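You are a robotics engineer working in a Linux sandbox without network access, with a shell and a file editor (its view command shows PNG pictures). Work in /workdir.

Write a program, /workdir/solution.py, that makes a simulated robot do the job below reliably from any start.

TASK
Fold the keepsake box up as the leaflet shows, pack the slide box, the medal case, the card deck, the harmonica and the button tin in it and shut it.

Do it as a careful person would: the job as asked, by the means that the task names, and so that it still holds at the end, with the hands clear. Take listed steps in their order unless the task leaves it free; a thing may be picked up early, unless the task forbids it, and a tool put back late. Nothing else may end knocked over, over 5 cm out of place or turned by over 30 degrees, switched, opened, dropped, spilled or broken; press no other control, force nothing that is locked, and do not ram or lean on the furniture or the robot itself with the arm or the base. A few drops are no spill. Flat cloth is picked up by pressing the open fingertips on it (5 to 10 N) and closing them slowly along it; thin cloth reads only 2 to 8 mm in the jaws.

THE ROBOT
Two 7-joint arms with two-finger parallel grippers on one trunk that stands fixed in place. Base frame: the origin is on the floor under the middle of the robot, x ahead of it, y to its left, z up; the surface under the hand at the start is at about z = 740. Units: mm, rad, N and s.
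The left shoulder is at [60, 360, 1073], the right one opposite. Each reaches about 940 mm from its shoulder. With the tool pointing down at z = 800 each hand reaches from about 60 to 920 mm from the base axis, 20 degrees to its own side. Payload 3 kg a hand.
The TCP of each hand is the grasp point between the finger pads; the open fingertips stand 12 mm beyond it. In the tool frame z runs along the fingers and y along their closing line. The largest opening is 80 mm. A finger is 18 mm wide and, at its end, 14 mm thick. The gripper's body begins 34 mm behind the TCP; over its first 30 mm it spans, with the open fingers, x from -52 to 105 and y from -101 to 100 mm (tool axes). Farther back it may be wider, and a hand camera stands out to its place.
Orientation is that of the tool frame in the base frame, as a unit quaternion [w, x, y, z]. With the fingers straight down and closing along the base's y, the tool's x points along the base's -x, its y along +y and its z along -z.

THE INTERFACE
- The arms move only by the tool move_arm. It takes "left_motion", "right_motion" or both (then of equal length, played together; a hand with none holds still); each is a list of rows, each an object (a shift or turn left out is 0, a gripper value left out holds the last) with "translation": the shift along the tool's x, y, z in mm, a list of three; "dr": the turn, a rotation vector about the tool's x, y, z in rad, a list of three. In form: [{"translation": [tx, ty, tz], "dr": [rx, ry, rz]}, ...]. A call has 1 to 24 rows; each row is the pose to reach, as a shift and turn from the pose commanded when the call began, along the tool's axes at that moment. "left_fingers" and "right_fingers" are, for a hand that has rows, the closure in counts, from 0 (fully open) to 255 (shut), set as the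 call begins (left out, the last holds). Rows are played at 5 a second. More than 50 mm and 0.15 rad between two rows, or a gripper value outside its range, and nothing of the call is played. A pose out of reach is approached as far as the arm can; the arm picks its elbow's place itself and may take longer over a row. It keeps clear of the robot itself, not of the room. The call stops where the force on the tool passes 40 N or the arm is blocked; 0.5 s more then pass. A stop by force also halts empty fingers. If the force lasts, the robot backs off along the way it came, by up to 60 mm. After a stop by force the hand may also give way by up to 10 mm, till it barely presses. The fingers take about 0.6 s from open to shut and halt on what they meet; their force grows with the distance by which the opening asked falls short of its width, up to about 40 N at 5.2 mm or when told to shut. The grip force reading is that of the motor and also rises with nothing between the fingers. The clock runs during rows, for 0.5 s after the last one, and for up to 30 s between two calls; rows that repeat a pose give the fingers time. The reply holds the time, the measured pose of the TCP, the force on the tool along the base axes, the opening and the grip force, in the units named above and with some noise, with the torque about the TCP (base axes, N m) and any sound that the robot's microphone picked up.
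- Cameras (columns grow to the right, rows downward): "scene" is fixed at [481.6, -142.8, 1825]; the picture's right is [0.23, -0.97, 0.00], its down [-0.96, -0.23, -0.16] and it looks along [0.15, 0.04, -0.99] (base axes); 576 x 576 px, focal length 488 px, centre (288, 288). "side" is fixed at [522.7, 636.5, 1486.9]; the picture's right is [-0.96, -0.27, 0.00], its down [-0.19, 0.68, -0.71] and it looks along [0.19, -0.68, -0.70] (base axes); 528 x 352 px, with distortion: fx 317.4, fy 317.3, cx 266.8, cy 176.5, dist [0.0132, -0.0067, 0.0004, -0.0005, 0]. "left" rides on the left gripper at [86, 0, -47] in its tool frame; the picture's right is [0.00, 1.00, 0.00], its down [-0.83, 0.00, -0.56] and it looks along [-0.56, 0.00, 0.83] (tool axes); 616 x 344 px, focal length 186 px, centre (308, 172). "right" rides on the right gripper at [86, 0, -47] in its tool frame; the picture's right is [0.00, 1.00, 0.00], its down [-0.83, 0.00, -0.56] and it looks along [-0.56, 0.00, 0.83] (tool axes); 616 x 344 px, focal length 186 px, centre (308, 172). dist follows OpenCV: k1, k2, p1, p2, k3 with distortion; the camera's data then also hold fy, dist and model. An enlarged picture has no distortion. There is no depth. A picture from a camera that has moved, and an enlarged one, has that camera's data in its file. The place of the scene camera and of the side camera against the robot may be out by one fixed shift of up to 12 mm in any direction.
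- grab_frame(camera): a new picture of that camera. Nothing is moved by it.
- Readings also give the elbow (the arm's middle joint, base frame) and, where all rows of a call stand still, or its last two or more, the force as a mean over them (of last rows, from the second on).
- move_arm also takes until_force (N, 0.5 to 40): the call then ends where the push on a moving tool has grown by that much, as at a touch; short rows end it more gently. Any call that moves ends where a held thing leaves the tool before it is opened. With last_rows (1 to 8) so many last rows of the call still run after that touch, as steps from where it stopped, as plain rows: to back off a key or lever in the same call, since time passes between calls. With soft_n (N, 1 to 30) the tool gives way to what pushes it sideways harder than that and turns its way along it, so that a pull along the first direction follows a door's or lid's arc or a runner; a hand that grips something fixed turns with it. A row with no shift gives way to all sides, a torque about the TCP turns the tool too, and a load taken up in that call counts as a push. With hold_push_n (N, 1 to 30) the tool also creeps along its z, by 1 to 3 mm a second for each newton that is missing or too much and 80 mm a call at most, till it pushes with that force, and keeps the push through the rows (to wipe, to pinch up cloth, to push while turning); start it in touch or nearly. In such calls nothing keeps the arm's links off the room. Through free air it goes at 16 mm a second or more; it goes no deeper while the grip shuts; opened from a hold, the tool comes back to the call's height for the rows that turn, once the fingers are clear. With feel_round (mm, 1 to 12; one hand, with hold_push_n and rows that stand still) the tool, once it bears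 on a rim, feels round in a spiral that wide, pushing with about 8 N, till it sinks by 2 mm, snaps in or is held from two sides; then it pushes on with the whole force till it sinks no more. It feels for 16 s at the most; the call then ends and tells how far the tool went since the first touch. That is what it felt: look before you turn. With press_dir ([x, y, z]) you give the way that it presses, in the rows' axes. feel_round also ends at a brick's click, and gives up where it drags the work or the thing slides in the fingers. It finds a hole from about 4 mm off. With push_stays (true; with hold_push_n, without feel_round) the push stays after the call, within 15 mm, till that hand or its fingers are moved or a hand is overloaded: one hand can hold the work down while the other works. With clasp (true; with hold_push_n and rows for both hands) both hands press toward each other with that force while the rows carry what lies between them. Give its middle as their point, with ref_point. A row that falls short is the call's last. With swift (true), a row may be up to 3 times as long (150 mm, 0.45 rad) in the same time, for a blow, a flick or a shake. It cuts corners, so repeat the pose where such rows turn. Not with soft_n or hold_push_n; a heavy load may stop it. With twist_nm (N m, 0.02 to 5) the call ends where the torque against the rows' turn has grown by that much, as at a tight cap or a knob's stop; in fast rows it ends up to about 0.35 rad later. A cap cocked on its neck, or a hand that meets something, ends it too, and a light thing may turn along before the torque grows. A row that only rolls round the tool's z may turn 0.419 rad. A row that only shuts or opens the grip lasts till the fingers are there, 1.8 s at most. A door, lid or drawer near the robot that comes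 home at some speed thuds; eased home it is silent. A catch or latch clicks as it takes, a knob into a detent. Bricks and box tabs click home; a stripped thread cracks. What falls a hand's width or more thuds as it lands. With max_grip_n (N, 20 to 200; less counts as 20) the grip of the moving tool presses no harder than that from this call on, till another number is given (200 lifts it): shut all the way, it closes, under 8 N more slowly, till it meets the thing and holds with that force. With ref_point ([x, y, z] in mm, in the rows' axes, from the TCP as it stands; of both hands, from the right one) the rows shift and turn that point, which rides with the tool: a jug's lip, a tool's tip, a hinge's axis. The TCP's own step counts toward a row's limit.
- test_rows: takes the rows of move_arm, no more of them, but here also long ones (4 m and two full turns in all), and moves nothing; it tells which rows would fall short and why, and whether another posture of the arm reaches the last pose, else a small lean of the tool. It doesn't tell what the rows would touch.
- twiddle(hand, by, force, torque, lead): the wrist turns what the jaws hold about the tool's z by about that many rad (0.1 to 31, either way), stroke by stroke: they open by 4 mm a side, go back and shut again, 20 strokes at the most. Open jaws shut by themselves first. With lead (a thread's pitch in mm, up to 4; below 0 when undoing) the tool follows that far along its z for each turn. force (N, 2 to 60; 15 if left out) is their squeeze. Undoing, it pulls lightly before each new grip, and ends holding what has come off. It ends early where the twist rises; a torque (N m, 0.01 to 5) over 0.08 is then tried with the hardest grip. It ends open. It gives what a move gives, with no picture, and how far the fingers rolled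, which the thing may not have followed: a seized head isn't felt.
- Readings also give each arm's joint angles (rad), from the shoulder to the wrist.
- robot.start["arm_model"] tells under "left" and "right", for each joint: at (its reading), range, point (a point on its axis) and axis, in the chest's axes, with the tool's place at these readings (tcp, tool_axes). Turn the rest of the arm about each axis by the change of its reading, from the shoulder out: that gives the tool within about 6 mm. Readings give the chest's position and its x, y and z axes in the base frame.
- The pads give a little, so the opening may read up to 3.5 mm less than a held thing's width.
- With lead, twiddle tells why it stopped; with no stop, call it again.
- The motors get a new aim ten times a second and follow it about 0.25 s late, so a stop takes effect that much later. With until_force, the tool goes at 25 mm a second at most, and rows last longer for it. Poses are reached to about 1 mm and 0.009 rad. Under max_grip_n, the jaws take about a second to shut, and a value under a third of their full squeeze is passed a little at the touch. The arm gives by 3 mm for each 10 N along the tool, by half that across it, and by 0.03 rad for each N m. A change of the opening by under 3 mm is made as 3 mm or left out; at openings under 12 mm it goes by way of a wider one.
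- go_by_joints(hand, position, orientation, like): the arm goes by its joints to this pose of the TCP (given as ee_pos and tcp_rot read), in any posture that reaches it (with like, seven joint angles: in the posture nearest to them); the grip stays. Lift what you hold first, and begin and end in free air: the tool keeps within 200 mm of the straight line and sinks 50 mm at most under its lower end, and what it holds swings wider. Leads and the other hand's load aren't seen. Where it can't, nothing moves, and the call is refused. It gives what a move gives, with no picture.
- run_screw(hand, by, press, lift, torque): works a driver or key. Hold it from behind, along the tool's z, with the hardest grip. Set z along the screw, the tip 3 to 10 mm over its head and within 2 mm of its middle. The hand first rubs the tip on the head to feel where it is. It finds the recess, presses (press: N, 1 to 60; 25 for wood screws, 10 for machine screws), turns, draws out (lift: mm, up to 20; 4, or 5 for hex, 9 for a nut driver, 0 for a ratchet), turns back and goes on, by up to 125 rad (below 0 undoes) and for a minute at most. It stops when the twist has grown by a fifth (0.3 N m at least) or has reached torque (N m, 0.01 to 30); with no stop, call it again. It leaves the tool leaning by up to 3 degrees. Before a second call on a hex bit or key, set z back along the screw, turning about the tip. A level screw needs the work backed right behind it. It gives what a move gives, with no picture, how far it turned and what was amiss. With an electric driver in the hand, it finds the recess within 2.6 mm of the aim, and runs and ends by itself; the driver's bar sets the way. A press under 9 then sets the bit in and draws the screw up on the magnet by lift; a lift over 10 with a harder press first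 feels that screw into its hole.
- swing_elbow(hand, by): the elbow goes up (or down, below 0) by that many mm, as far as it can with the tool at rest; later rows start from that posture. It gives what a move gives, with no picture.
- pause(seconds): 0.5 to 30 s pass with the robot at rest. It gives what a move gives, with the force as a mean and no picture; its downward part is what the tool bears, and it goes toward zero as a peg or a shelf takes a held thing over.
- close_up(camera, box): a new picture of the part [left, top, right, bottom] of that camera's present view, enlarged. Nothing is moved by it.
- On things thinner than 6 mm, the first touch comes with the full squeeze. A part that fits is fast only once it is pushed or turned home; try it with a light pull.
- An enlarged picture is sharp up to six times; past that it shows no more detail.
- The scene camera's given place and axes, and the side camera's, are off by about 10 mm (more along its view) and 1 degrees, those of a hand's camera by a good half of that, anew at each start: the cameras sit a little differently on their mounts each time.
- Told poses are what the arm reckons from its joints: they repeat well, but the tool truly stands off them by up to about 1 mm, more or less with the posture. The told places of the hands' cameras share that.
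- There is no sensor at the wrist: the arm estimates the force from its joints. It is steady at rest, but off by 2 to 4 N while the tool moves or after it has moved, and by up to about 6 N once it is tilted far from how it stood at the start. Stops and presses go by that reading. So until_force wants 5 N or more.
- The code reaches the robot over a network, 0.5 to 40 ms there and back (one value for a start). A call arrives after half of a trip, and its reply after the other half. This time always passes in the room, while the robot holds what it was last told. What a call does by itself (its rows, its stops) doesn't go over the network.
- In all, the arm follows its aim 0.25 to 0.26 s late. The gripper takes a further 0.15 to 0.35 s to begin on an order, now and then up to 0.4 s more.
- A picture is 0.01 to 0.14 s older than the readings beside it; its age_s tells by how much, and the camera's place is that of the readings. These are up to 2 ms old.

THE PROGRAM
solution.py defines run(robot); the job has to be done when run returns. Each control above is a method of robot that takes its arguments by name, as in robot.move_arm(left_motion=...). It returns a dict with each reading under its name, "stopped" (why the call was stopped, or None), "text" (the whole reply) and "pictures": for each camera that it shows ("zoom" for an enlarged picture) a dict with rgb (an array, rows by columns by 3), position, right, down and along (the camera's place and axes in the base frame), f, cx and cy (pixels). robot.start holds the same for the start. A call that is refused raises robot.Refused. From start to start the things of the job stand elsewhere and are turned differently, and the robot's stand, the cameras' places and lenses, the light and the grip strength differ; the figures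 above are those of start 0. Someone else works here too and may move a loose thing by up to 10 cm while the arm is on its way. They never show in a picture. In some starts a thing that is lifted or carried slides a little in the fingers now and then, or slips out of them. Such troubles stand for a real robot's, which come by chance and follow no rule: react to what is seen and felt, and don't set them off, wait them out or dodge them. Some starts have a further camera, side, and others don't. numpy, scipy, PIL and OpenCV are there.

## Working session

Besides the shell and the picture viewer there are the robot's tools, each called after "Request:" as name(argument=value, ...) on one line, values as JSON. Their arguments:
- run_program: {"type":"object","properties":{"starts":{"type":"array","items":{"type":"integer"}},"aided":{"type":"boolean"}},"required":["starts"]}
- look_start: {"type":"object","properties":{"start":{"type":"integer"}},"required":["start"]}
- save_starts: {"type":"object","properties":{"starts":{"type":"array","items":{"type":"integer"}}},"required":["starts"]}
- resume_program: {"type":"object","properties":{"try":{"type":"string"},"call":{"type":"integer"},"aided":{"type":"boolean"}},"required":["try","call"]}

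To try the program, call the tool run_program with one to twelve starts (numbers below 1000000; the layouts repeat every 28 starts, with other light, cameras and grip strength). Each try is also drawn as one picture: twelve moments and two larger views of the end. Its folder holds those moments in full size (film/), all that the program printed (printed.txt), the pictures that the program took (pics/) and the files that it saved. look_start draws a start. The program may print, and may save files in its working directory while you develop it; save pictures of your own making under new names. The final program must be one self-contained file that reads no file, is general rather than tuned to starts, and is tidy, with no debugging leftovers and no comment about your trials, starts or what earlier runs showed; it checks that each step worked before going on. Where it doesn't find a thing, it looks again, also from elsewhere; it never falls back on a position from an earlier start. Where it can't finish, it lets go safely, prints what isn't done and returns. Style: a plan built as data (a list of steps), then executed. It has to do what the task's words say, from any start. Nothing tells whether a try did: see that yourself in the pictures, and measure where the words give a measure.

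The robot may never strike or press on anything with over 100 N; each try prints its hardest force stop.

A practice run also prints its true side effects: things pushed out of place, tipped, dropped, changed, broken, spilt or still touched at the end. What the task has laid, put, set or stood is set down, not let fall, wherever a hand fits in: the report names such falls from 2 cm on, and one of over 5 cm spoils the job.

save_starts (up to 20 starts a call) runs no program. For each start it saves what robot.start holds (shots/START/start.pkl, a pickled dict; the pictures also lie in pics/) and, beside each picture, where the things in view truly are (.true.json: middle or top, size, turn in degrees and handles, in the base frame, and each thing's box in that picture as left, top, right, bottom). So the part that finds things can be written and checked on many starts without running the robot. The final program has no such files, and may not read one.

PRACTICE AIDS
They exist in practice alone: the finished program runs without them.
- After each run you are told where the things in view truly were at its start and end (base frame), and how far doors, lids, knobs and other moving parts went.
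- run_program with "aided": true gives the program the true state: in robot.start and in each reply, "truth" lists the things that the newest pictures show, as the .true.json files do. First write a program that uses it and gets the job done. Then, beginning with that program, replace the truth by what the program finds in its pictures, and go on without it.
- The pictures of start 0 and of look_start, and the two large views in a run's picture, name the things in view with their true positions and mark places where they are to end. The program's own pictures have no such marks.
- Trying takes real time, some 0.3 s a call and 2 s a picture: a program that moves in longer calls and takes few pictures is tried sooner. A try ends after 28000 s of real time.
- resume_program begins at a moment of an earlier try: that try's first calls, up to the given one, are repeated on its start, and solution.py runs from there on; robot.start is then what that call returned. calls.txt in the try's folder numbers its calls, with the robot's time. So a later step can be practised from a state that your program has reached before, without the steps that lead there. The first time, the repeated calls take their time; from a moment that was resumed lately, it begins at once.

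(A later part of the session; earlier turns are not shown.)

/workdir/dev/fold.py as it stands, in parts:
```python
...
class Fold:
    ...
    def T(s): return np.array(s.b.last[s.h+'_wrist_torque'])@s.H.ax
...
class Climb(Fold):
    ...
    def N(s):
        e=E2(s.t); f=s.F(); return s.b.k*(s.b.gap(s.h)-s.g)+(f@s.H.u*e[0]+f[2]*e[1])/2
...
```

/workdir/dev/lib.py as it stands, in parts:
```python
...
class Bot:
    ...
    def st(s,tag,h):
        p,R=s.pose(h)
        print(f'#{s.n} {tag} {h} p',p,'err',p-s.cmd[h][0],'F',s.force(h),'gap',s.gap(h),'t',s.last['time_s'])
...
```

View /workdir/tmp/m.png

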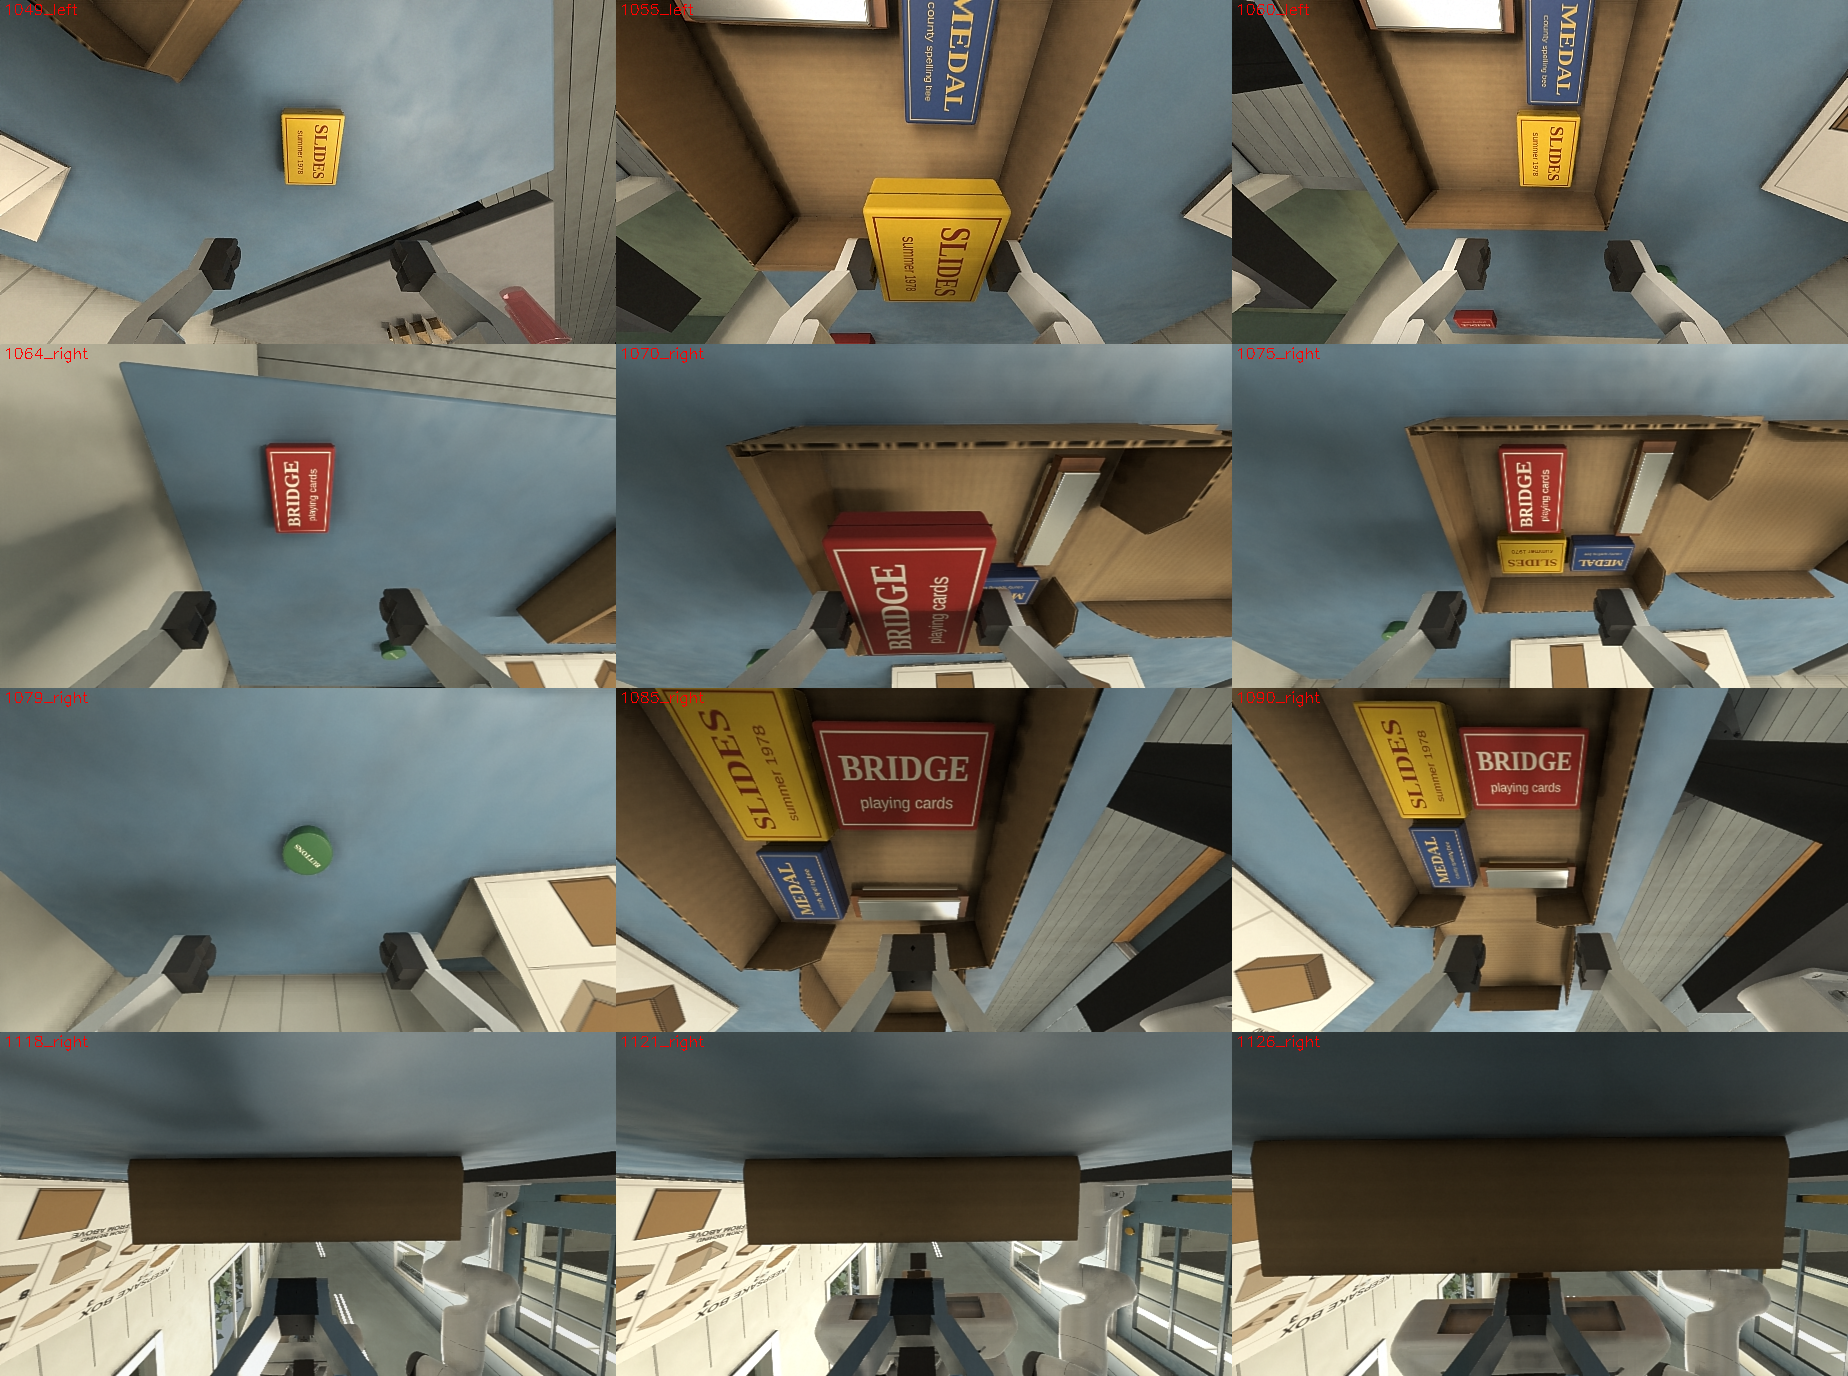

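```bash
mkdir -p /workdir/src; cd /workdir/src; cat > a_base.py <<'E'
"""Fold the keepsake box, pack the five keepsakes in it and shut it.

Lengths are in mm, angles in degrees, forces in N. All is worked out for a blank whose lid
lies to the robot's left; for one that lies the other way round, the room is mirrored.

The blank's own frame has its origin on the table under the middle of the base, x across the
blank (away from the robot) and y along it, from the front wall to the lid.
"""
from collections import namedtuple

import cv2
import numpy as np
from scipy.spatial.transform import Rotation

TABLE = 740.0
HANDS = ('left', 'right')
OTHER = {'left': 'right', 'right': 'left'}
SIDE = {'left': 1, 'right': -1}
SHOULDER = {hand: np.array([60.0, 360.0 * SIDE[hand], 1073.0]) for hand in HANDS}
REACH = 775.0                       # from the shoulder, in plan, with the fingers on the table
DOWN = np.diag([-1.0, 1.0, -1.0])   # fingers down, closing along y, camera toward the robot
UP = np.array([0.0, 0.0, 1.0])
TIP = 11.7                          # the fingertips' end, beyond the TCP
FINGER = 13.5                       # a fingertip's thickness
HALF_FINGER = 8.75                  # half its width


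class Stopped(Exception):
    """A move ended short of its goal."""


class GiveUp(Exception):
    """A step could not be done."""


def turn(axis, angle):
    """The rotation by angle about a unit axis."""
    x, y, z = axis
    cross = np.array([[0, -z, y], [z, 0, -x], [-y, x, 0]], float)
    angle = np.radians(angle)
    return np.eye(3) + np.sin(angle) * cross + (1 - np.cos(angle)) * cross @ cross


def rx(angle):
    return turn((1, 0, 0), angle)


def ry(angle):
    return turn((0, 1, 0), angle)


def rz(angle):
    return turn((0, 0, 1), angle)


def unit(angle):
    return np.array([np.cos(np.radians(angle)), np.sin(np.radians(angle))])


def heading(vector):
    return float(np.degrees(np.arctan2(vector[1], vector[0])))


def wrap(angle, period=360.0):
    return (angle + period / 2) % period - period / 2


def reach(hand, point):
    return float(np.linalg.norm((np.asarray(point)[:2] - SHOULDER[hand][:2])))


def tip_pose(point, rotation, x=0.0, y=0.0):
    """The pose that brings the point (x, y) of the plane of the fingertips to point."""
    return np.asarray(point, float) - rotation @ [x, y, TIP], rotation


def raised(pose, height):
    return pose[0] + UP * height, pose[1]


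# ---------------------------------------------------------------------------------- the arms

class Arms:
    """Moves the hands to poses (position, rotation) given in the base frame."""

    def __init__(self, robot):
        self.robot = robot
        self.reply = robot.start
        self.flip = np.eye(3)
        self.name = {hand: hand for hand in HANDS}
        self.aim = {hand: self.pose(hand) for hand in HANDS}
        self.clicks = 0

    def mirror(self):
        """From now on, see the room mirrored left to right."""
        self.flip = np.diag([1.0, -1.0, 1.0])
        self.name = OTHER
        old = self.aim
        self.aim = {OTHER[hand]: (self.flip @ p, self.flip @ r @ self.flip) for hand, (p, r) in old.items()}

    def read(self, hand, what):
        return self.reply[f'{self.name[hand]}_{what}']

    def pose(self, hand):
        w, x, y, z = self.read(hand, 'tcp_rot')
        rotation = Rotation.from_quat([x, y, z, w]).as_matrix()
        return self.flip @ self.read(hand, 'ee_pos'), self.flip @ rotation @ self.flip

    def force(self, hand):
        return self.flip @ self.read(hand, 'contact_force')

    def gap(self, hand):
        return self.read(hand, 'finger_gap')

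    def call(self, control, **options):
        self.reply = getattr(self.robot, control)(**options)
        self.clicks += str(self.reply.get('heard', '')).count('click')

    def pause(self, seconds):
        self.call('pause', seconds=seconds)

    def picture(self, hand):
        return self.robot.grab_frame(camera=self.name[hand])['pictures'][self.name[hand]]

    def play(self, hand, poses, gap=None, **options):
        """One call of move_arm, with a row for each pose."""
        name = self.name[hand]
        if gap is not None:
            options[f'{name}_fingers'] = int(round(255 * (1 - np.clip(gap, 0, 80) / 80)))
        for _ in range(4):
            origin, axes = self.aim[hand]
            rows = [{'translation': (self.flip @ axes.T @ (p - origin)).tolist(),
                     'dr': Rotation.from_matrix(self.flip @ axes.T @ r @ self.flip).as_rotvec().tolist()}
                    for p, r in poses]
            self.call('move_arm', **{f'{name}_motion': rows}, **options)
            why = self.reply['stopped']
            if not why and any(key.startswith(name) and 'out of reach' in key for key in self.reply):
                why = 'out of reach'
            if not why:
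                self.aim[hand] = poses[-1]
                return
            here = self.aim[hand] = self.pose(hand)
            if 'held thing left' not in why:
                break
            nearest = np.argmin([np.linalg.norm(p - here[0]) + 100 * np.linalg.norm(r - here[1]) for p, r in poses])
            poses = poses[nearest:]
        raise Stopped(why)

    def move(self, hand, poses, gap=None, step=40.0, swing=7.5, **options):
        """Go through the poses in straight lines, in rows of at most step mm and swing degrees."""
        rows = []
        p0, r0 = self.aim[hand]
        for p, r in poses:
            spin = Rotation.from_matrix(r0.T @ r).as_rotvec()
            span = max(np.linalg.norm(p - p0) / step, np.degrees(np.linalg.norm(spin)) / swing)
            count = max(1, int(np.ceil(span - 1e-6)))
            for part in np.arange(1, count + 1) / count:
                rows.append((p0 + (p - p0) * part, r0 @ Rotation.from_rotvec(spin * part).as_matrix()))
            p0, r0 = p, r
        for first in range(0, len(rows), 24):
            self.play(hand, rows[first:first + 24], gap, **options)

    def shift(self, hand, offset, gap=None, **options):
        p, r = self.aim[hand]
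        self.move(hand, [(p + offset, r)], gap, **options)

    def grip(self, hand, gap, rows=4, **options):
        self.play(hand, [self.aim[hand]] * rows, gap, **options)

    def press(self, hand, force, stay=False):
        """Press straight down on what lies just under the fingertips."""
        toward = (SHOULDER[hand] - self.aim[hand][0]) * [1, 1, 0]
        way = 0.15 * toward / np.linalg.norm(toward) - UP
        way = self.flip @ self.aim[hand][1].T @ way / np.linalg.norm(way)
        extra = {'push_stays': True} if stay else {}
        self.play(hand, [self.aim[hand]] * 8, hold_push_n=force, press_dir=way.tolist(), **extra)

    def lift(self, hand, height, gap=None):
        """Rise till the TCP is at least height above the table."""
        rise = TABLE + height - self.aim[hand][0][2]
        if rise > 1:
            self.shift(hand, UP * rise, gap)

    def travel(self, hand, pose, gap=None, height=105.0):
        """Go to pose over the top of everything, turning the wrist by way of its middle."""
        p0, r0 = self.aim[hand]
        p1, r1 = pose
        way = []
        if p0[2] < TABLE + height - 1:
            self.lift(hand, height)
            p0 = self.aim[hand][0]
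        above = np.append(p1[:2], max(p1[2], TABLE + height))
        start, end = heading(-r0[:, 0]), heading(-r1[:, 0])
        if abs(end - start) > 130:
            way.append(((p0 + above) / 2, rz((start + end) / 2) @ DOWN))
        way.append((above, r1))
        if above[2] > p1[2]:
            way.append(pose)
        self.move(hand, way, gap)

    def park(self, hand):
        """Wait to the side, where the other arm has room."""
        pose = np.array([450.0, 520.0 * SIDE[hand], TABLE + 220]), DOWN
        if np.linalg.norm(self.aim[hand][0] - pose[0]) > 1:
            self.travel(hand, pose, height=130)


E
cat > b_model.py <<'E'
# --------------------------------------------------------------------------------- the blank

Panel = namedtuple('Panel', 'parent hinge out length outline')


def both_halves(half):
    return half + [(-x, y) for x, y in reversed(half)]


def cut_blank():
    """The panels of the flat blank, each after the one that it hangs on."""
    def strip(parent, start, end, half_width):
        outline = both_halves([(half_width, start), (half_width, end)])
        return Panel(parent, (0, start), (0, np.sign(end)), abs(end - start), outline)

    panels = {
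        'base': Panel(None, None, None, None, both_halves([(101.6, -106.5), (101.6, 106.5)])),
        'front wall': strip('base', -106.5, -157.6, 100.6),
        'wall top': strip('front wall', -157.6, -164.1, 97.0),
        'inner wall': Panel('wall top', (0, -164.1), (0, -1), 47.9, both_halves([(96.5, -164.1), (92.5, -212.0)])),
        'back wall': strip('base', 106.5, 157.6, 100.6),
        'lid': strip('back wall', 157.6, 360.5, 97.0),
        'flap': Panel('lid', (0, 360.5), (0, 1), 42.5, both_halves([(91.0, 360.5), (91.0, 385.0), (79.0, 403.0)])),
    }
    for name, s in (('near', -1), ('far', 1)):
        side = [(101.6, -103.2), (153.0, -103.2), (153.0, 103.2), (101.6, 103.2)]
        panels[f'{name} side'] = Panel('base', (s * 101.6, 0), (s, 0), 51.4, [(s * x, y) for x, y in side])
        for end, e in (('front', -1), ('back', 1)):
            ear = [(104.1, 103.2), (150.3, 103.2), (150.3, 141.2), (139.8, 160.2), (104.1, 160.2)]
            panels[f'{name} {end} ear'] = Panel(f'{name} side', (s * 127, e * 103.2), (0, e), 57.0,
                                                [(s * x, e * y) for x, y in ear])
        wing = [(97.0, 164.0), (114.0, 172.0), (130.0, 189.0), (140.0, 211.0), (140.0, 337.5), (97.0, 353.0)]
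        panels[f'{name} wing'] = Panel('lid', (s * 97, 240), (s, 0), 43.0, [(s * x, y) for x, y in wing])
    return panels


PANELS = cut_blank()
HINGES = [name for name, panel in PANELS.items() if panel.parent]
INDEX = {name: 3 + i for i, name in enumerate(HINGES)}     # a state is x, y, yaw and the hinges' angles
HALF_CARD = 1.5


def rim(outline, spacing=9.0):
    """Points round a panel's outline, the outline's direction at each, and which are corners."""
    corners = np.array([(x, y, 0.0) for x, y in outline])
    points, ways, is_corner = [], [], []
    for a, b in zip(corners, np.roll(corners, -1, axis=0)):
        length = np.linalg.norm(b - a)
        count = max(2, int(round(length / spacing)))
        points += [a + (b - a) * i / count for i in range(count)]
        ways += [(b - a) / length] * count
        is_corner += [True] + [False] * (count - 1)
    return np.array(points), np.array(ways), np.array(is_corner)


RIMS = [rim(panel.outline) for panel in PANELS.values()]
RIM_PANEL = np.concatenate([np.full(len(r[0]), i) for i, r in enumerate(RIMS)])
RIM_POINT, RIM_WAY, RIM_CORNER = (np.concatenate(part) for part in zip(*RIMS))
RIM_PARTS = [np.flatnonzero(RIM_PANEL == i) for i in range(len(PANELS))]


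def unfold(state):
    """Where each panel lies: its rotation and its offset, as two arrays."""
    placed = {'base': (rz(state[2]), np.array([state[0], state[1], TABLE + HALF_CARD]))}
    for name in HINGES:
        panel = PANELS[name]
        rotation, offset = placed[panel.parent]
        angle = state[INDEX[name]]
        if angle:
            fold = turn((panel.out[1], -panel.out[0], 0), angle)
            hinge = np.array([*panel.hinge, 0.0])
            rotation, offset = rotation @ fold, offset + rotation @ (hinge - fold @ hinge)
        placed[name] = rotation, offset
    return tuple(np.array(part) for part in zip(*placed.values()))


def place(frames, points, panels):
    rotations, offsets = frames
    return np.einsum('nij,nj->ni', rotations[panels], points) + offsets[panels]


def faces(state):
    """The rim points of the card's lower and upper faces."""
    frames = unfold(state)
    middle = place(frames, RIM_POINT, RIM_PANEL)
    normal = HALF_CARD * frames[0][RIM_PANEL, :, 2]
    return np.stack([middle - normal, middle + normal])


class Blank:
    """What is known of the blank: where it lies and how far each crease is bent."""

    def __init__(self):
        self.state = np.zeros(3 + len(HINGES))

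    def __getitem__(self, hinge):
        return float(self.state[INDEX[hinge]])

    def __setitem__(self, hinge, angle):
        self.state[INDEX[hinge]] = angle

    @property
    def yaw(self):
        return float(self.state[2])

    @property
    def axes(self):
        return rz(self.yaw)

    def point(self, x, y, z=0.0):
        return np.array([self.state[0], self.state[1], TABLE]) + self.axes @ [x, y, z]

    def local(self, points):
        return (points - self.point(0, 0)) @ self.axes


E
cat > c_vision.py <<'E'
# ---------------------------------------------------------------------------------- the eyes

NEAR = 20.0     # what lies nearer to a camera's plane than this is not drawn


class Camera:
    """A hand's camera: how it sits off its told place, and how warm the card looks to it."""

    def __init__(self):
        self.mount = np.zeros(6)
        self.card = 0.54


class View:
    """A picture of a hand's camera, with its colours as warmth (red over blue) and green."""

    def __init__(self, arms, hand, camera, picture):
        self.camera = camera
        self.origin = arms.flip @ picture['position']
        self.axes = np.array([picture['right'], picture['down'], picture['along']]) @ arms.flip
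        self.f = picture['f']
        self.centre = np.array([picture['cx'], picture['cy']]) - 0.5
        smooth = cv2.GaussianBlur(np.asarray(picture['rgb'], np.float32), (0, 0), 0.7)
        red, green, blue = np.moveaxis(np.log(smooth + 4), 2, 0)
        self.warmth = red - blue
        self.green = green - (red + blue) / 2
        self.light = (red + green + blue) / 3
        self.shape = self.warmth.shape
        self.tool = arms.pose(hand)
        self.free = ~self.fingers(arms.gap(hand))
        self.classify()

    def mirror(self):
        flip = np.diag([1.0, -1.0, 1.0])
        self.origin, self.axes = flip @ self.origin, self.axes @ flip

    def classify(self):
        level = self.camera.card
        self.card = (self.warmth > level - 0.24) & (abs(self.green - 0.07) < 0.15) & self.free
        self.table = (self.warmth < level - 0.58) & (abs(self.green - 0.05) < 0.07) & self.free
        evidence = np.where(self.card, 1, np.where(self.table, -1, -0.4 * self.free)).astype(np.float32)
        self.evidence = cv2.resize(evidence, None, fx=0.5, fy=0.5, interpolation=cv2.INTER_AREA)

    def fingers(self, gap):
        """The part of the picture that the hand's own fingers may hide."""
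        mask = np.zeros(self.shape, np.uint8)
        for side in (-1, 1):
            corners = [(x, side * (gap / 2 + y), z) for x in (-14, 14)
                       for y, z in ((-4, 16), (18, 16), (-4, -40), (34, -40))]
            self.fill(mask, self.project(self.tool[0] + np.array(corners) @ self.tool[1].T)[0])
        return mask > 0

    def lens(self, mount=None):
        mount = self.camera.mount if mount is None else mount
        axes = Rotation.from_rotvec(mount[3:], degrees=True).as_matrix() @ self.axes
        return self.origin + mount[:3] @ self.axes, axes

    def project(self, points, mount=None):
        """The pixels of points, and whether each lies before the camera."""
        origin, axes = self.lens(mount)
        local = (points - origin) @ axes.T
        return self.centre + self.f * local[..., :2] / np.maximum(local[..., 2:], NEAR), local[..., 2] > NEAR

    def ground(self, pixels, height=0.0):
        """The points at that height over the table which show at pixels."""
        origin, axes = self.lens()
        rays = np.insert((pixels - self.centre) / self.f, 2, 1.0, axis=-1) @ axes
        return origin + rays * (TABLE + height - origin[2]) / np.minimum(rays[..., 2:], -0.05)

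    @staticmethod
    def fill(mask, pixels):
        if len(pixels) > 2:
            cv2.fillConvexPoly(mask, cv2.convexHull(np.int32(np.clip(pixels, -1900, 1900) * 16)), 1, shift=4)

    @staticmethod
    def sample(image, pixels):
        pixels = np.float32(pixels).reshape(len(pixels), -1, 2)
        return cv2.remap(np.float32(image), pixels[..., 0], pixels[..., 1], cv2.INTER_LINEAR)

    def draw(self, points, scale=1.0):
        """The blank's silhouette, from the rim points of its two faces."""
        pixels, seen = self.project(points)
        pixels = (pixels + 0.5) * scale - 0.5
        mask = np.zeros(np.int32(np.multiply(self.shape, scale)), np.uint8)
        for part in RIM_PARTS:
            self.fill(mask, pixels[:, part][seen[:, part]])
        return mask

    def overlap(self, points):
        """How well the silhouette covers what looks like card, and nothing else."""
        return float((self.evidence * self.draw(points, 0.5)).sum())

    def outline(self, state, search):
        """Rim points on the silhouette, each with the edge that the picture shows near it."""
        points = faces(state)
        mask = self.draw(points)
        pixels, seen = self.project(points)
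        middle = pixels.mean(axis=0)
        frames = unfold(state)
        way = self.project(place(frames, RIM_POINT + RIM_WAY, RIM_PANEL))[0] - self.project(points.mean(axis=0))[0]
        normal = way[:, ::-1] * [1, -1] / (np.linalg.norm(way, axis=1, keepdims=True) + 1e-9)
        spread = abs(((pixels[1] - middle) * normal).sum(axis=1, keepdims=True))
        covered = [self.sample(mask, middle + s * (spread + 2.5) * normal)[:, 0] > 0.05 for s in (1, -1)]
        normal[covered[0]] *= -1
        upper = ((pixels[1] - pixels[0]) * normal).sum(axis=1) > 0
        edge = np.where(upper[:, None], pixels[1], pixels[0])
        inside = ((edge > search + 3) & (edge < np.array(self.shape[::-1]) - search - 4)).all(axis=1)
        keep = np.flatnonzero(seen.all(axis=0) & inside & (covered[0] != covered[1]) & ~RIM_CORNER)
        offsets = np.arange(-search - 2, search + 2.1, 0.5)
        line = edge[keep, None] + offsets[:, None] * normal[keep, None]
        if len(keep):
            free = self.sample(self.free, line).min(axis=1) > 0.5
            keep, line = keep[free], line[free]
        if not len(keep):
            return None
        warmth, card = self.sample(self.warmth, line), self.sample(self.card, line)
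        beyond = np.clip(warmth[:, 4:].min(axis=1, keepdims=True), self.camera.card - 0.9, self.camera.card - 0.4)
        level = warmth - (self.camera.card + beyond) / 2
        crossing = (level[:, 3:-4] > 0) & (level[:, 4:-3] <= 0) & (card[:, :-7] > 0.5) & (card[:, 7:] < 0.5)
        best = np.where(crossing, abs(offsets[3:-4] + 0.25), 99).argmin(axis=1) + 3
        row = np.arange(len(keep))
        a, b = level[row, best], level[row, best + 1]
        offset = offsets[best] + 0.5 * a / np.maximum(a - b, 1e-6)
        found = crossing.any(axis=1)
        local = RIM_POINT[keep] + np.where(upper[keep], HALF_CARD, -HALF_CARD)[:, None] * UP
        return Edges(self, local, RIM_PANEL[keep], normal[keep],
                     (edge[keep] * normal[keep]).sum(axis=1) + np.where(found, offset, 0), found)


class Edges(namedtuple('Edges', 'view points panels normals levels found')):
    def misfit(self, frames, mount=None):
        """By how many pixels the edges seen lie outside the model's."""
        pixels, _ = self.view.project(place(frames, self.points, self.panels), mount)
        return self.levels - (pixels * self.normals).sum(axis=1)


def ascend(score, start, steps, halvings):
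    """A nearby maximum of score, by trying each of the steps both ways, then smaller ones."""
    best, top = np.array(start, float), score(start)
    for scale in 0.5 ** np.arange(halvings + 1):
        for _ in range(12):
            before = top
            for step in steps:
                for sign in (scale, -scale):
                    value = score(best + sign * step)
                    if value > top:
                        best, top = best + sign * step, value
                        break
            if top == before:
                break
    return best, top


def coarse_pose(views, state, step, halvings):
    """Shift and turn the blank till its silhouette covers the card."""
    local = (faces(state) - [state[0], state[1], 0]) @ rz(state[2])

    def score(pose):
        points = local @ rz(pose[2]).T + [pose[0], pose[1], 0]
        return sum(view.overlap(points) for view in views)

    along = unit(state[2])
    steps = [np.array([step, 0, 0]), np.array([0, step, 0]), np.array([0, 0, step / 4]),
             np.array([*(along * step), step / 4])]
    pose, top = ascend(score, state[:3], steps, halvings)
    return np.concatenate([pose, state[3:]]), top


def coarse_angle(views, state, hinge, low, high):
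    """The hinge's angle at which the silhouette covers the card best."""
    def bent(angle):
        trial = state.copy()
        trial[INDEX[hinge]] = angle
        return trial

    def score(angle):
        points = faces(bent(angle))
        return sum(view.overlap(points) for view in views) - 0.05 * abs(angle - state[INDEX[hinge]])

    return bent(max(np.arange(low, high + 1, 4.0), key=score))


def fine_fit(views, state, doubt, camera=None):
    """Fit the state, which is known to within doubt, to the edges; given a camera, its mount too.

    Returns the state and the share of the silhouette that fits.
    """
    size = len(state)
    values = np.concatenate([state, camera.mount if camera else np.zeros(6)])
    prior = np.concatenate([state, np.zeros(6)])
    doubt = np.concatenate([doubt, [6, 6, 6, 1, 1, 1] if camera else np.zeros(6)])
    free = np.flatnonzero(doubt)
    share = 0.0

    def misfit(edges, values):
        frames = unfold(values[:size])
        return np.concatenate([e.misfit(frames, values[size:] if camera else None) for e in edges])

    for search in (7, 5, 3, 3):
        edges = [e for e in (view.outline(values[:size], search) for view in views) if e]
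        if not edges:
            return values[:size], 0.0
        found = np.concatenate([e.found for e in edges])
        error = misfit(edges, values)
        slopes = np.stack([error - misfit(edges, values + 0.1 * np.eye(len(values))[i]) for i in free], axis=1) / 0.1
        change = np.zeros(len(free))
        for scale in (search / 2, search / 4, search / 4):
            weights = found / (1 + ((error - slopes @ change) / scale) ** 2) ** 2
            change = np.linalg.solve((slopes.T * weights) @ slopes + np.diag(doubt[free] ** -2.0),
                                     (slopes.T * weights) @ error + (prior - values)[free] / doubt[free] ** 2)
        values[free] += change
        if camera:
            camera.mount = values[size:].copy()
        share = float((found & (abs(error - slopes @ change) < 1.2)).sum() / max(len(found), 30))
    return values[:size], share


def pose_doubt(shift=30.0, spin=10.0):
    return np.concatenate([[shift, shift, spin], np.zeros(len(HINGES))])


def search_blank(views, state):
    """Look for the blank all over the views, however it is turned."""
    pixels = [np.argwhere(view.card[::4, ::4])[:, ::-1] * 4.0 for view in views]
    points = np.concatenate([view.ground(p) for view, p in zip(views, pixels)])
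    points = points[(abs(points[:, 0] - 650) < 300) & (abs(points[:, 1]) < 600)]
    if len(points) < 50:
        return state, 0.0
    trials = []
    for yaw in range(0, 360, 30):
        trial = state.copy()
        trial[:3] = *(np.median(points, axis=0) - rz(yaw) @ [0, 90, 0])[:2], yaw
        trials.append(coarse_pose(views, trial, 40.0, 1))
    best = sorted(trials, key=lambda trial: -trial[1])[:4]
    state = max((coarse_pose(views, trial[0], 10.0, 1) for trial in best), key=lambda trial: trial[1])[0]
    state[2] = wrap(state[2])
    return fine_fit(views, state, pose_doubt())


E
cd /workdir; cat > tmp/v0.py <<'E'
import json,pickle,time,sys
for f in ('a_base','b_model','c_vision'): exec(open(f'/workdir/src/{f}.py').read())
np.set_printoptions(precision=1,suppress=True,linewidth=200)
class R: pass
for s in list(range(14))+list(range(28,42)):
    r=R(); r.start=st=pickle.load(open(f'shots/{s}/start.pkl','rb')); T={t['name']:t for t in json.load(open(f'shots/{s}/pics/000_scene.true.json'))['things']}
    A=Arms(r); V=[View(A,h,Camera(),st['pictures'][h]) for h in HANDS]
    t0=time.process_time(); state,share=search_blank(V,Blank().state); t=T['keepsake box']
    print(s,state[:3]-[*t['centre'][:2],t['yaw']],round(share,2),round(time.process_time()-t0,2),[round(float(np.median(v.warmth[v.card])),2) for v in V])
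E
python3 tmp/v0.py
```

```text
0 [ 5.4 -1.7  0.6] 0.42 0.94 [0.58, 0.48]
1 [-3.6  1.6 -0.6] 0.85 0.98 [0.52, 0.5]
2 [ 0.7  4.9 -0.1] 0.58 0.93 [0.57, 0.55]
3 [ 0.2  2.3 -0.1] 0.6 0.89 [0.53, 0.55]
4 [ 8.1 -0.6  2.2] 0.38 0.9 [0.48, 0.51]
5 [-4.8 -1.4  0.4] 0.32 0.92 [0.56, 0.48]
6 [4.2 1.4 0.7] 0.7 0.96 [0.54, 0.5]
7 [-2.2  4.   0. ] 0.64 0.98 [0.53, 0.41]
8 [-0.2 -2.6 -0. ] 0.41 0.63 [0.69, 0.6]
9 [-7.6 -6.4  0.3] 0.45 0.7 [0.39, 0.4]
10 [-1.8  1.8 -1.1] 0.55 0.83 [0.64, 0.58]
11 [1.1 1.  0.1] 0.66 0.9 [0.57, 0.57]
12 [-4.7 -5.2  0. ] 0.85 1.01 [0.54, 0.6]
13 [-0.3  7.  -0.6] 0.41 0.78 [0.39, 0.45]
28 [ 0.1 -3.8 -0.2] 0.51 0.71 [0.55, 0.51]
29 [-11.6  11.5   0.9] 0.44 0.78 [0.53, 0.51]
30 [ 6.4 -1.8  0.2] 0.64 0.89 [0.61, 0.61]
31 [ -1.9 -12.    0.3] 0.28 0.66 [0.5, 0.49]
32 [-3.2 -1.4  0. ] 0.65 0.69 [0.62, 0.66]
33 [ 0.2  4.2 -0.1] 0.57 0.84 [0.62, 0.55]
34 [ 1.2 -4.8  0.7] 0.55 1.1 [0.6, 0.62]
35 [ 0.  -6.8  2.1] 0.3 1.02 [0.42, 0.46]
36 [ 1.8 -4.1  0.1] 0.53 1.03 [0.46, 0.47]
37 [-0.6  3.2 -0.2] 0.28 1.06 [0.62, 0.56]
38 [-0.3 -7.5 -0.6] 0.78 0.98 [0.52, 0.5]
39 [ 2.8 -4.2  0.3] 0.49 0.84 [0.49, 0.47]
40 [ 7.6 -8.6  0.2] 0.41 0.77 [0.62, 0.53]
41 [-3.2 -4.  -0.2] 0.48 0.82 [0.49, 0.55]
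```

```bash
cd /workdir; df -h . | tail -1; for r in 058 059 060 061; do echo "== $r"; awk '/^def run/,0' runs/${r}_start10/solution.py | tail -n +4; cut -c1-150 runs/${r}_start10/printed.txt | head -22; head -3 runs/${r}_start10/calls.txt | tail -1; wc -l < runs/${r}_start10/calls.txt; done
```

```text
/dev/vda        252G  2.0G   80G   3% /
== 058
    def pr(t): print(t,round(b.pose(h)[0][2]-752,1),fr(b),b.force(h),b.force('left')[:2],b.gap(h),b.last[h+'_finger_force'],extra(b))
    p,R=b.cmd[h]; b.move({h:[(p+[0,1,0],R)]*4},{h:13.5}); pr('open')
    p,R=b.cmd[h]; b.go(h,p-[0,0,7]); pr('down')
    for k in range(5):
        p,R=b.cmd[h]; b.go(h,p+[-1,1.2,-4.3]); pr('down')
        if b.force(h)[2]>24: break
    b.call('pause',seconds=3)
    pr('wait')
    for g in (0,):
        p,R=b.cmd[h]; b.move({h:[(p-[0,3,-2],R)]*5},{h:g}); pr('shut')
    for k in range(5):
        p,R=b.cmd[h]; b.go(h,p+[-0.5,0,-2.5]); pr('down')
        if b.force(h)[2]>28: break
    p,R=b.cmd[h]; b.move({h:[(p+[0,0,0.3*b.force(h)[2]],R)]*4},{h:40});pr('open'); b.rise(h,[0,0,90]); snap(b,'right')
open 20.1 90/50+123 [0.8 2.5 1.4] [-1.8 -0.2] 14.6 1.6 []
down 13.1 90/50+123 [0.  3.6 2. ] [-1.8 -0.2] 14.6 1.6 []
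down 11.7 90/51+122 [-2.   0.3  7.6] [-1.4 -0.1] 14.3 1.8 []
down 11.5 90/53+120 [-1.6 -1.6 13.9] [-1.1 -0.3] 14.3 0.4 []
down 10.7 90/61+112 [-3.4 -4.1 22.3] [-0.5 -0.6] 14.6 4.3 []
down 9.9 90/68+105 [-3.  -5.8 29. ] [-2.2  0.8] 15.1 5.4 []
wait 9.6 90/71+102 [-2.6 -5.6 28.2] [-2.3  1. ] 15.4 6.3 []
shut 9.6 89/71+103 [ 1.2 -1.5 23.4] [-2.9  1.1] 13.8 24.1 []
down 9.6 89/71+103 [ 0.  -2.1 27.2] [-2.6  1.1] 13.8 24.0 []
down 9.6 89/71+103 [-2.9 -3.2 33.4] [-1.8  1. ] 13.8 23.9 []
open 9.9 89/71+104 [ 4.7  0.5 12.7] [-3.3  1.6] 39.7 0.1 []
#14 snap [636.0, -9.0, 741.0] 0.0 0 {'inner wall': 77.2, 'wall top': 38.3, 'left back ear': 88.4, 'right back ear': 86.2, 'front wall': 52.1, 'left fr
3 4.9 s move_arm
515
== 059
    def pr(t): print(t,round(b.pose(h)[0][2]-752,1),fr(b),b.force(h),b.force('left')[:2],b.gap(h),b.last[h+'_finger_force'],extra(b))
    pr('start')
    for k in range(3):
        if b.force(h)[2]<13: break
        p,R=b.cmd[h]; b.go(h,p+[0,-1,0.4*(b.force(h)[2]-10)]); pr('ease')
    p,R=b.cmd[h]; b.move({h:[(p-[0,2.5,0],R)]*6},{h:10}); pr('shut')
    for k in range(6):
        p,R=b.cmd[h]; b.go(h,p+[-0.5,0,-2.5]); pr('down')
        if b.force(h)[2]>28: break
    p,R=b.cmd[h]; b.move({h:[(p+[0,0,0.3*b.force(h)[2]],R)]*4},{h:40});pr('open'); b.rise(h,[0,0,90]); snap(b,'right')
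start 9.9 90/71+102 [-2.6 -5.6 28.2] [-2.3  1. ] 15.4 6.2 []
ease 9.9 89/71+102 [ 0.7 -2.4 15.7] [-3.   1.2] 14.6 4.3 []
ease 10.1 89/71+102 [ 5.6 -0.4  8.9] [-3.7  1.3] 14.6 5.0 []
shut 17.3 90/63+117 [-0.8  3.9 -4. ] [-3.3  0.5] 9.2 3.3 []
down 17.3 90/63+117 [-0.5  2.8  0.5] [-3.1  0.5] 9.2 3.5 []
down 16.3 90/63+117 [-1.   2.3  3.2] [-3.   0.6] 9.2 3.4 []
down 13.8 90/62+117 [0.1 3.1 3.3] [-2.7  0.5] 9.2 3.1 []
down 11.6 90/62+118 [0.7 2.9 3.9] [-2.8  0.3] 9.2 3.7 []
down 10.8 90/62+118 [-0.9  2.   7.6] [-2.4  0.2] 9.2 2.7 []
down 10.8 90/62+117 [-2.9  1.  13.3] [-2.2  0.2] 9.2 3.4 []
open 11.2 89/60+102 [-0.4  0.   5.3] [-2.5  0.3] 40.5 0.3 []
#14 snap [636.0, -9.0, 741.0] 0.0 0 {'inner wall': 77.2, 'wall top': 37.5, 'left back ear': 88.4, 'right back ear': 86.2, 'left side': 89.0, 'right si
3 4.9 s move_arm
523
== 060
    def pr(t): print(t,round(b.pose(h)[0][2]-752,1),fr(b),b.force(h),b.force('left')[:2],b.gap(h),b.last[h+'_finger_force'],extra(b))
    pr('start')
    for k in range(8):
        p,R=b.cmd[h]; b.go(h,p+[-0.5,0.5,-2.5]); pr('down')
        if b.force(h)[2]>29: break
    b.call('pause',seconds=3);pr('wait')
    p,R=b.cmd[h]; b.move({h:[(p+[0,0,0.3*b.force(h)[2]],R)]*4},{h:40});pr('open'); b.rise(h,[0,0,90]); snap(b,'right')
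start 10.8 90/62+117 [-2.9  1.  13.3] [-2.2  0.2] 9.2 3.0 []
down 10.6 90/64+115 [-0.9 -0.5 16.4] [-2.2  0. ] 9.2 3.4 []
down 9.8 90/70+109 [-3.6 -1.4 22.2] [-1.8 -0.1] 9.7 4.9 []
down 9.3 90/78+102 [-4.9 -4.4 24.7] [-1.5  0.1] 9.2 23.9 []
down 9.3 90/78+102 [-3.4 -5.5 28.3] [-1.3  0. ] 9.2 24.0 []
down 9.3 90/78+102 [-6.3 -6.8 34.8] [-1.  0.] 9.2 24.0 []
wait 9.2 90/78+102 [-5.9 -6.5 34.5] [-0.8  0.1] 9.5 24.4 []
open 9.1 90/79+100 [ 3.4 -1.3 13.2] [-2.4  0.7] 39.4 0.2 []
#10 snap [636.0, -9.0, 741.0] 0.0 0 {'wall top': 72.5, 'inner wall': 106.3, 'front wall': 89.7, 'left back ear': 88.4, 'right back ear': 86.2, 'left s
3 4.9 s move_arm
530
== 061
    def pr(t): print(t,round(b.pose(h)[0][2]-752,1),fr(b),b.force(h),b.force('left')[:2],b.gap(h),b.last[h+'_finger_force'],extra(b))
    pr('start'); B=Box(b); R=B.R@DOWN
    b.move({h:[(tcp(B.P(0,-103,30),R),R),(tcp(B.P(0,-103,11),R),R)]},{h:30});pr('at')
    for k in range(10):
        p,R=b.cmd[h]; b.go(h,p+[-0.5,0.3,-2.5]); pr('down')
        if b.force(h)[2]>29: break
    b.call('pause',seconds=3);pr('wait')
    b.rise(h,[0,0,90]); snap(b,'right')
start 91.3 90/72+106 [0.3 1.4 0.5] [-0.2 -0.2] 39.4 0.0 []
at 11.0 90/72+107 [ 1.2  1.  -0.3] [-0.3 -0.5] 30.5 0.2 []
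down 9.7 90/72+107 [1.  0.7 1.2] [ 0.1 -1. ] 30.5 0.1 []
down 9.6 90/72+107 [-1.5 -0.2  7.5] [ 0.2 -0.6] 30.5 0.2 []
down 9.3 90/74+105 [ 0.1 -0.5 10.5] [ 0.  -0.8] 30.5 0.1 []
down 8.8 90/79+100 [-2.2 -1.2 14.4] [ 0.7 -0.7] 30.5 0.0 []
down 8.8 90/79+100 [-1.1 -1.1 18. ] [ 0.7 -0.9] 30.5 0.1 ['heard:click, click']
down 8.6 90/80+100 [-4.  -4.2 24.7] [ 1.5 -1. ] 30.5 0.0 []
down 8.2 90/84+97 [-6.3 -5.6 28.1] [ 2.1 -1.4] 30.5 0.1 []
down 8.0 91/88+93 [-5.2 -6.  32.5] [ 2.1 -1. ] 30.5 0.0 []
wait 7.9 91/88+92 [-5.1 -5.7 31.9] [ 1.7 -1. ] 30.5 0.1 []
#13 snap [636.0, -9.0, 741.0] 0.0 0 {'wall top': 86.9, 'inner wall': 92.3, 'front wall': 89.4, 'left back ear': 88.4, 'right back ear': 86.2, 'left si
3 4.9 s move_arm
543
```

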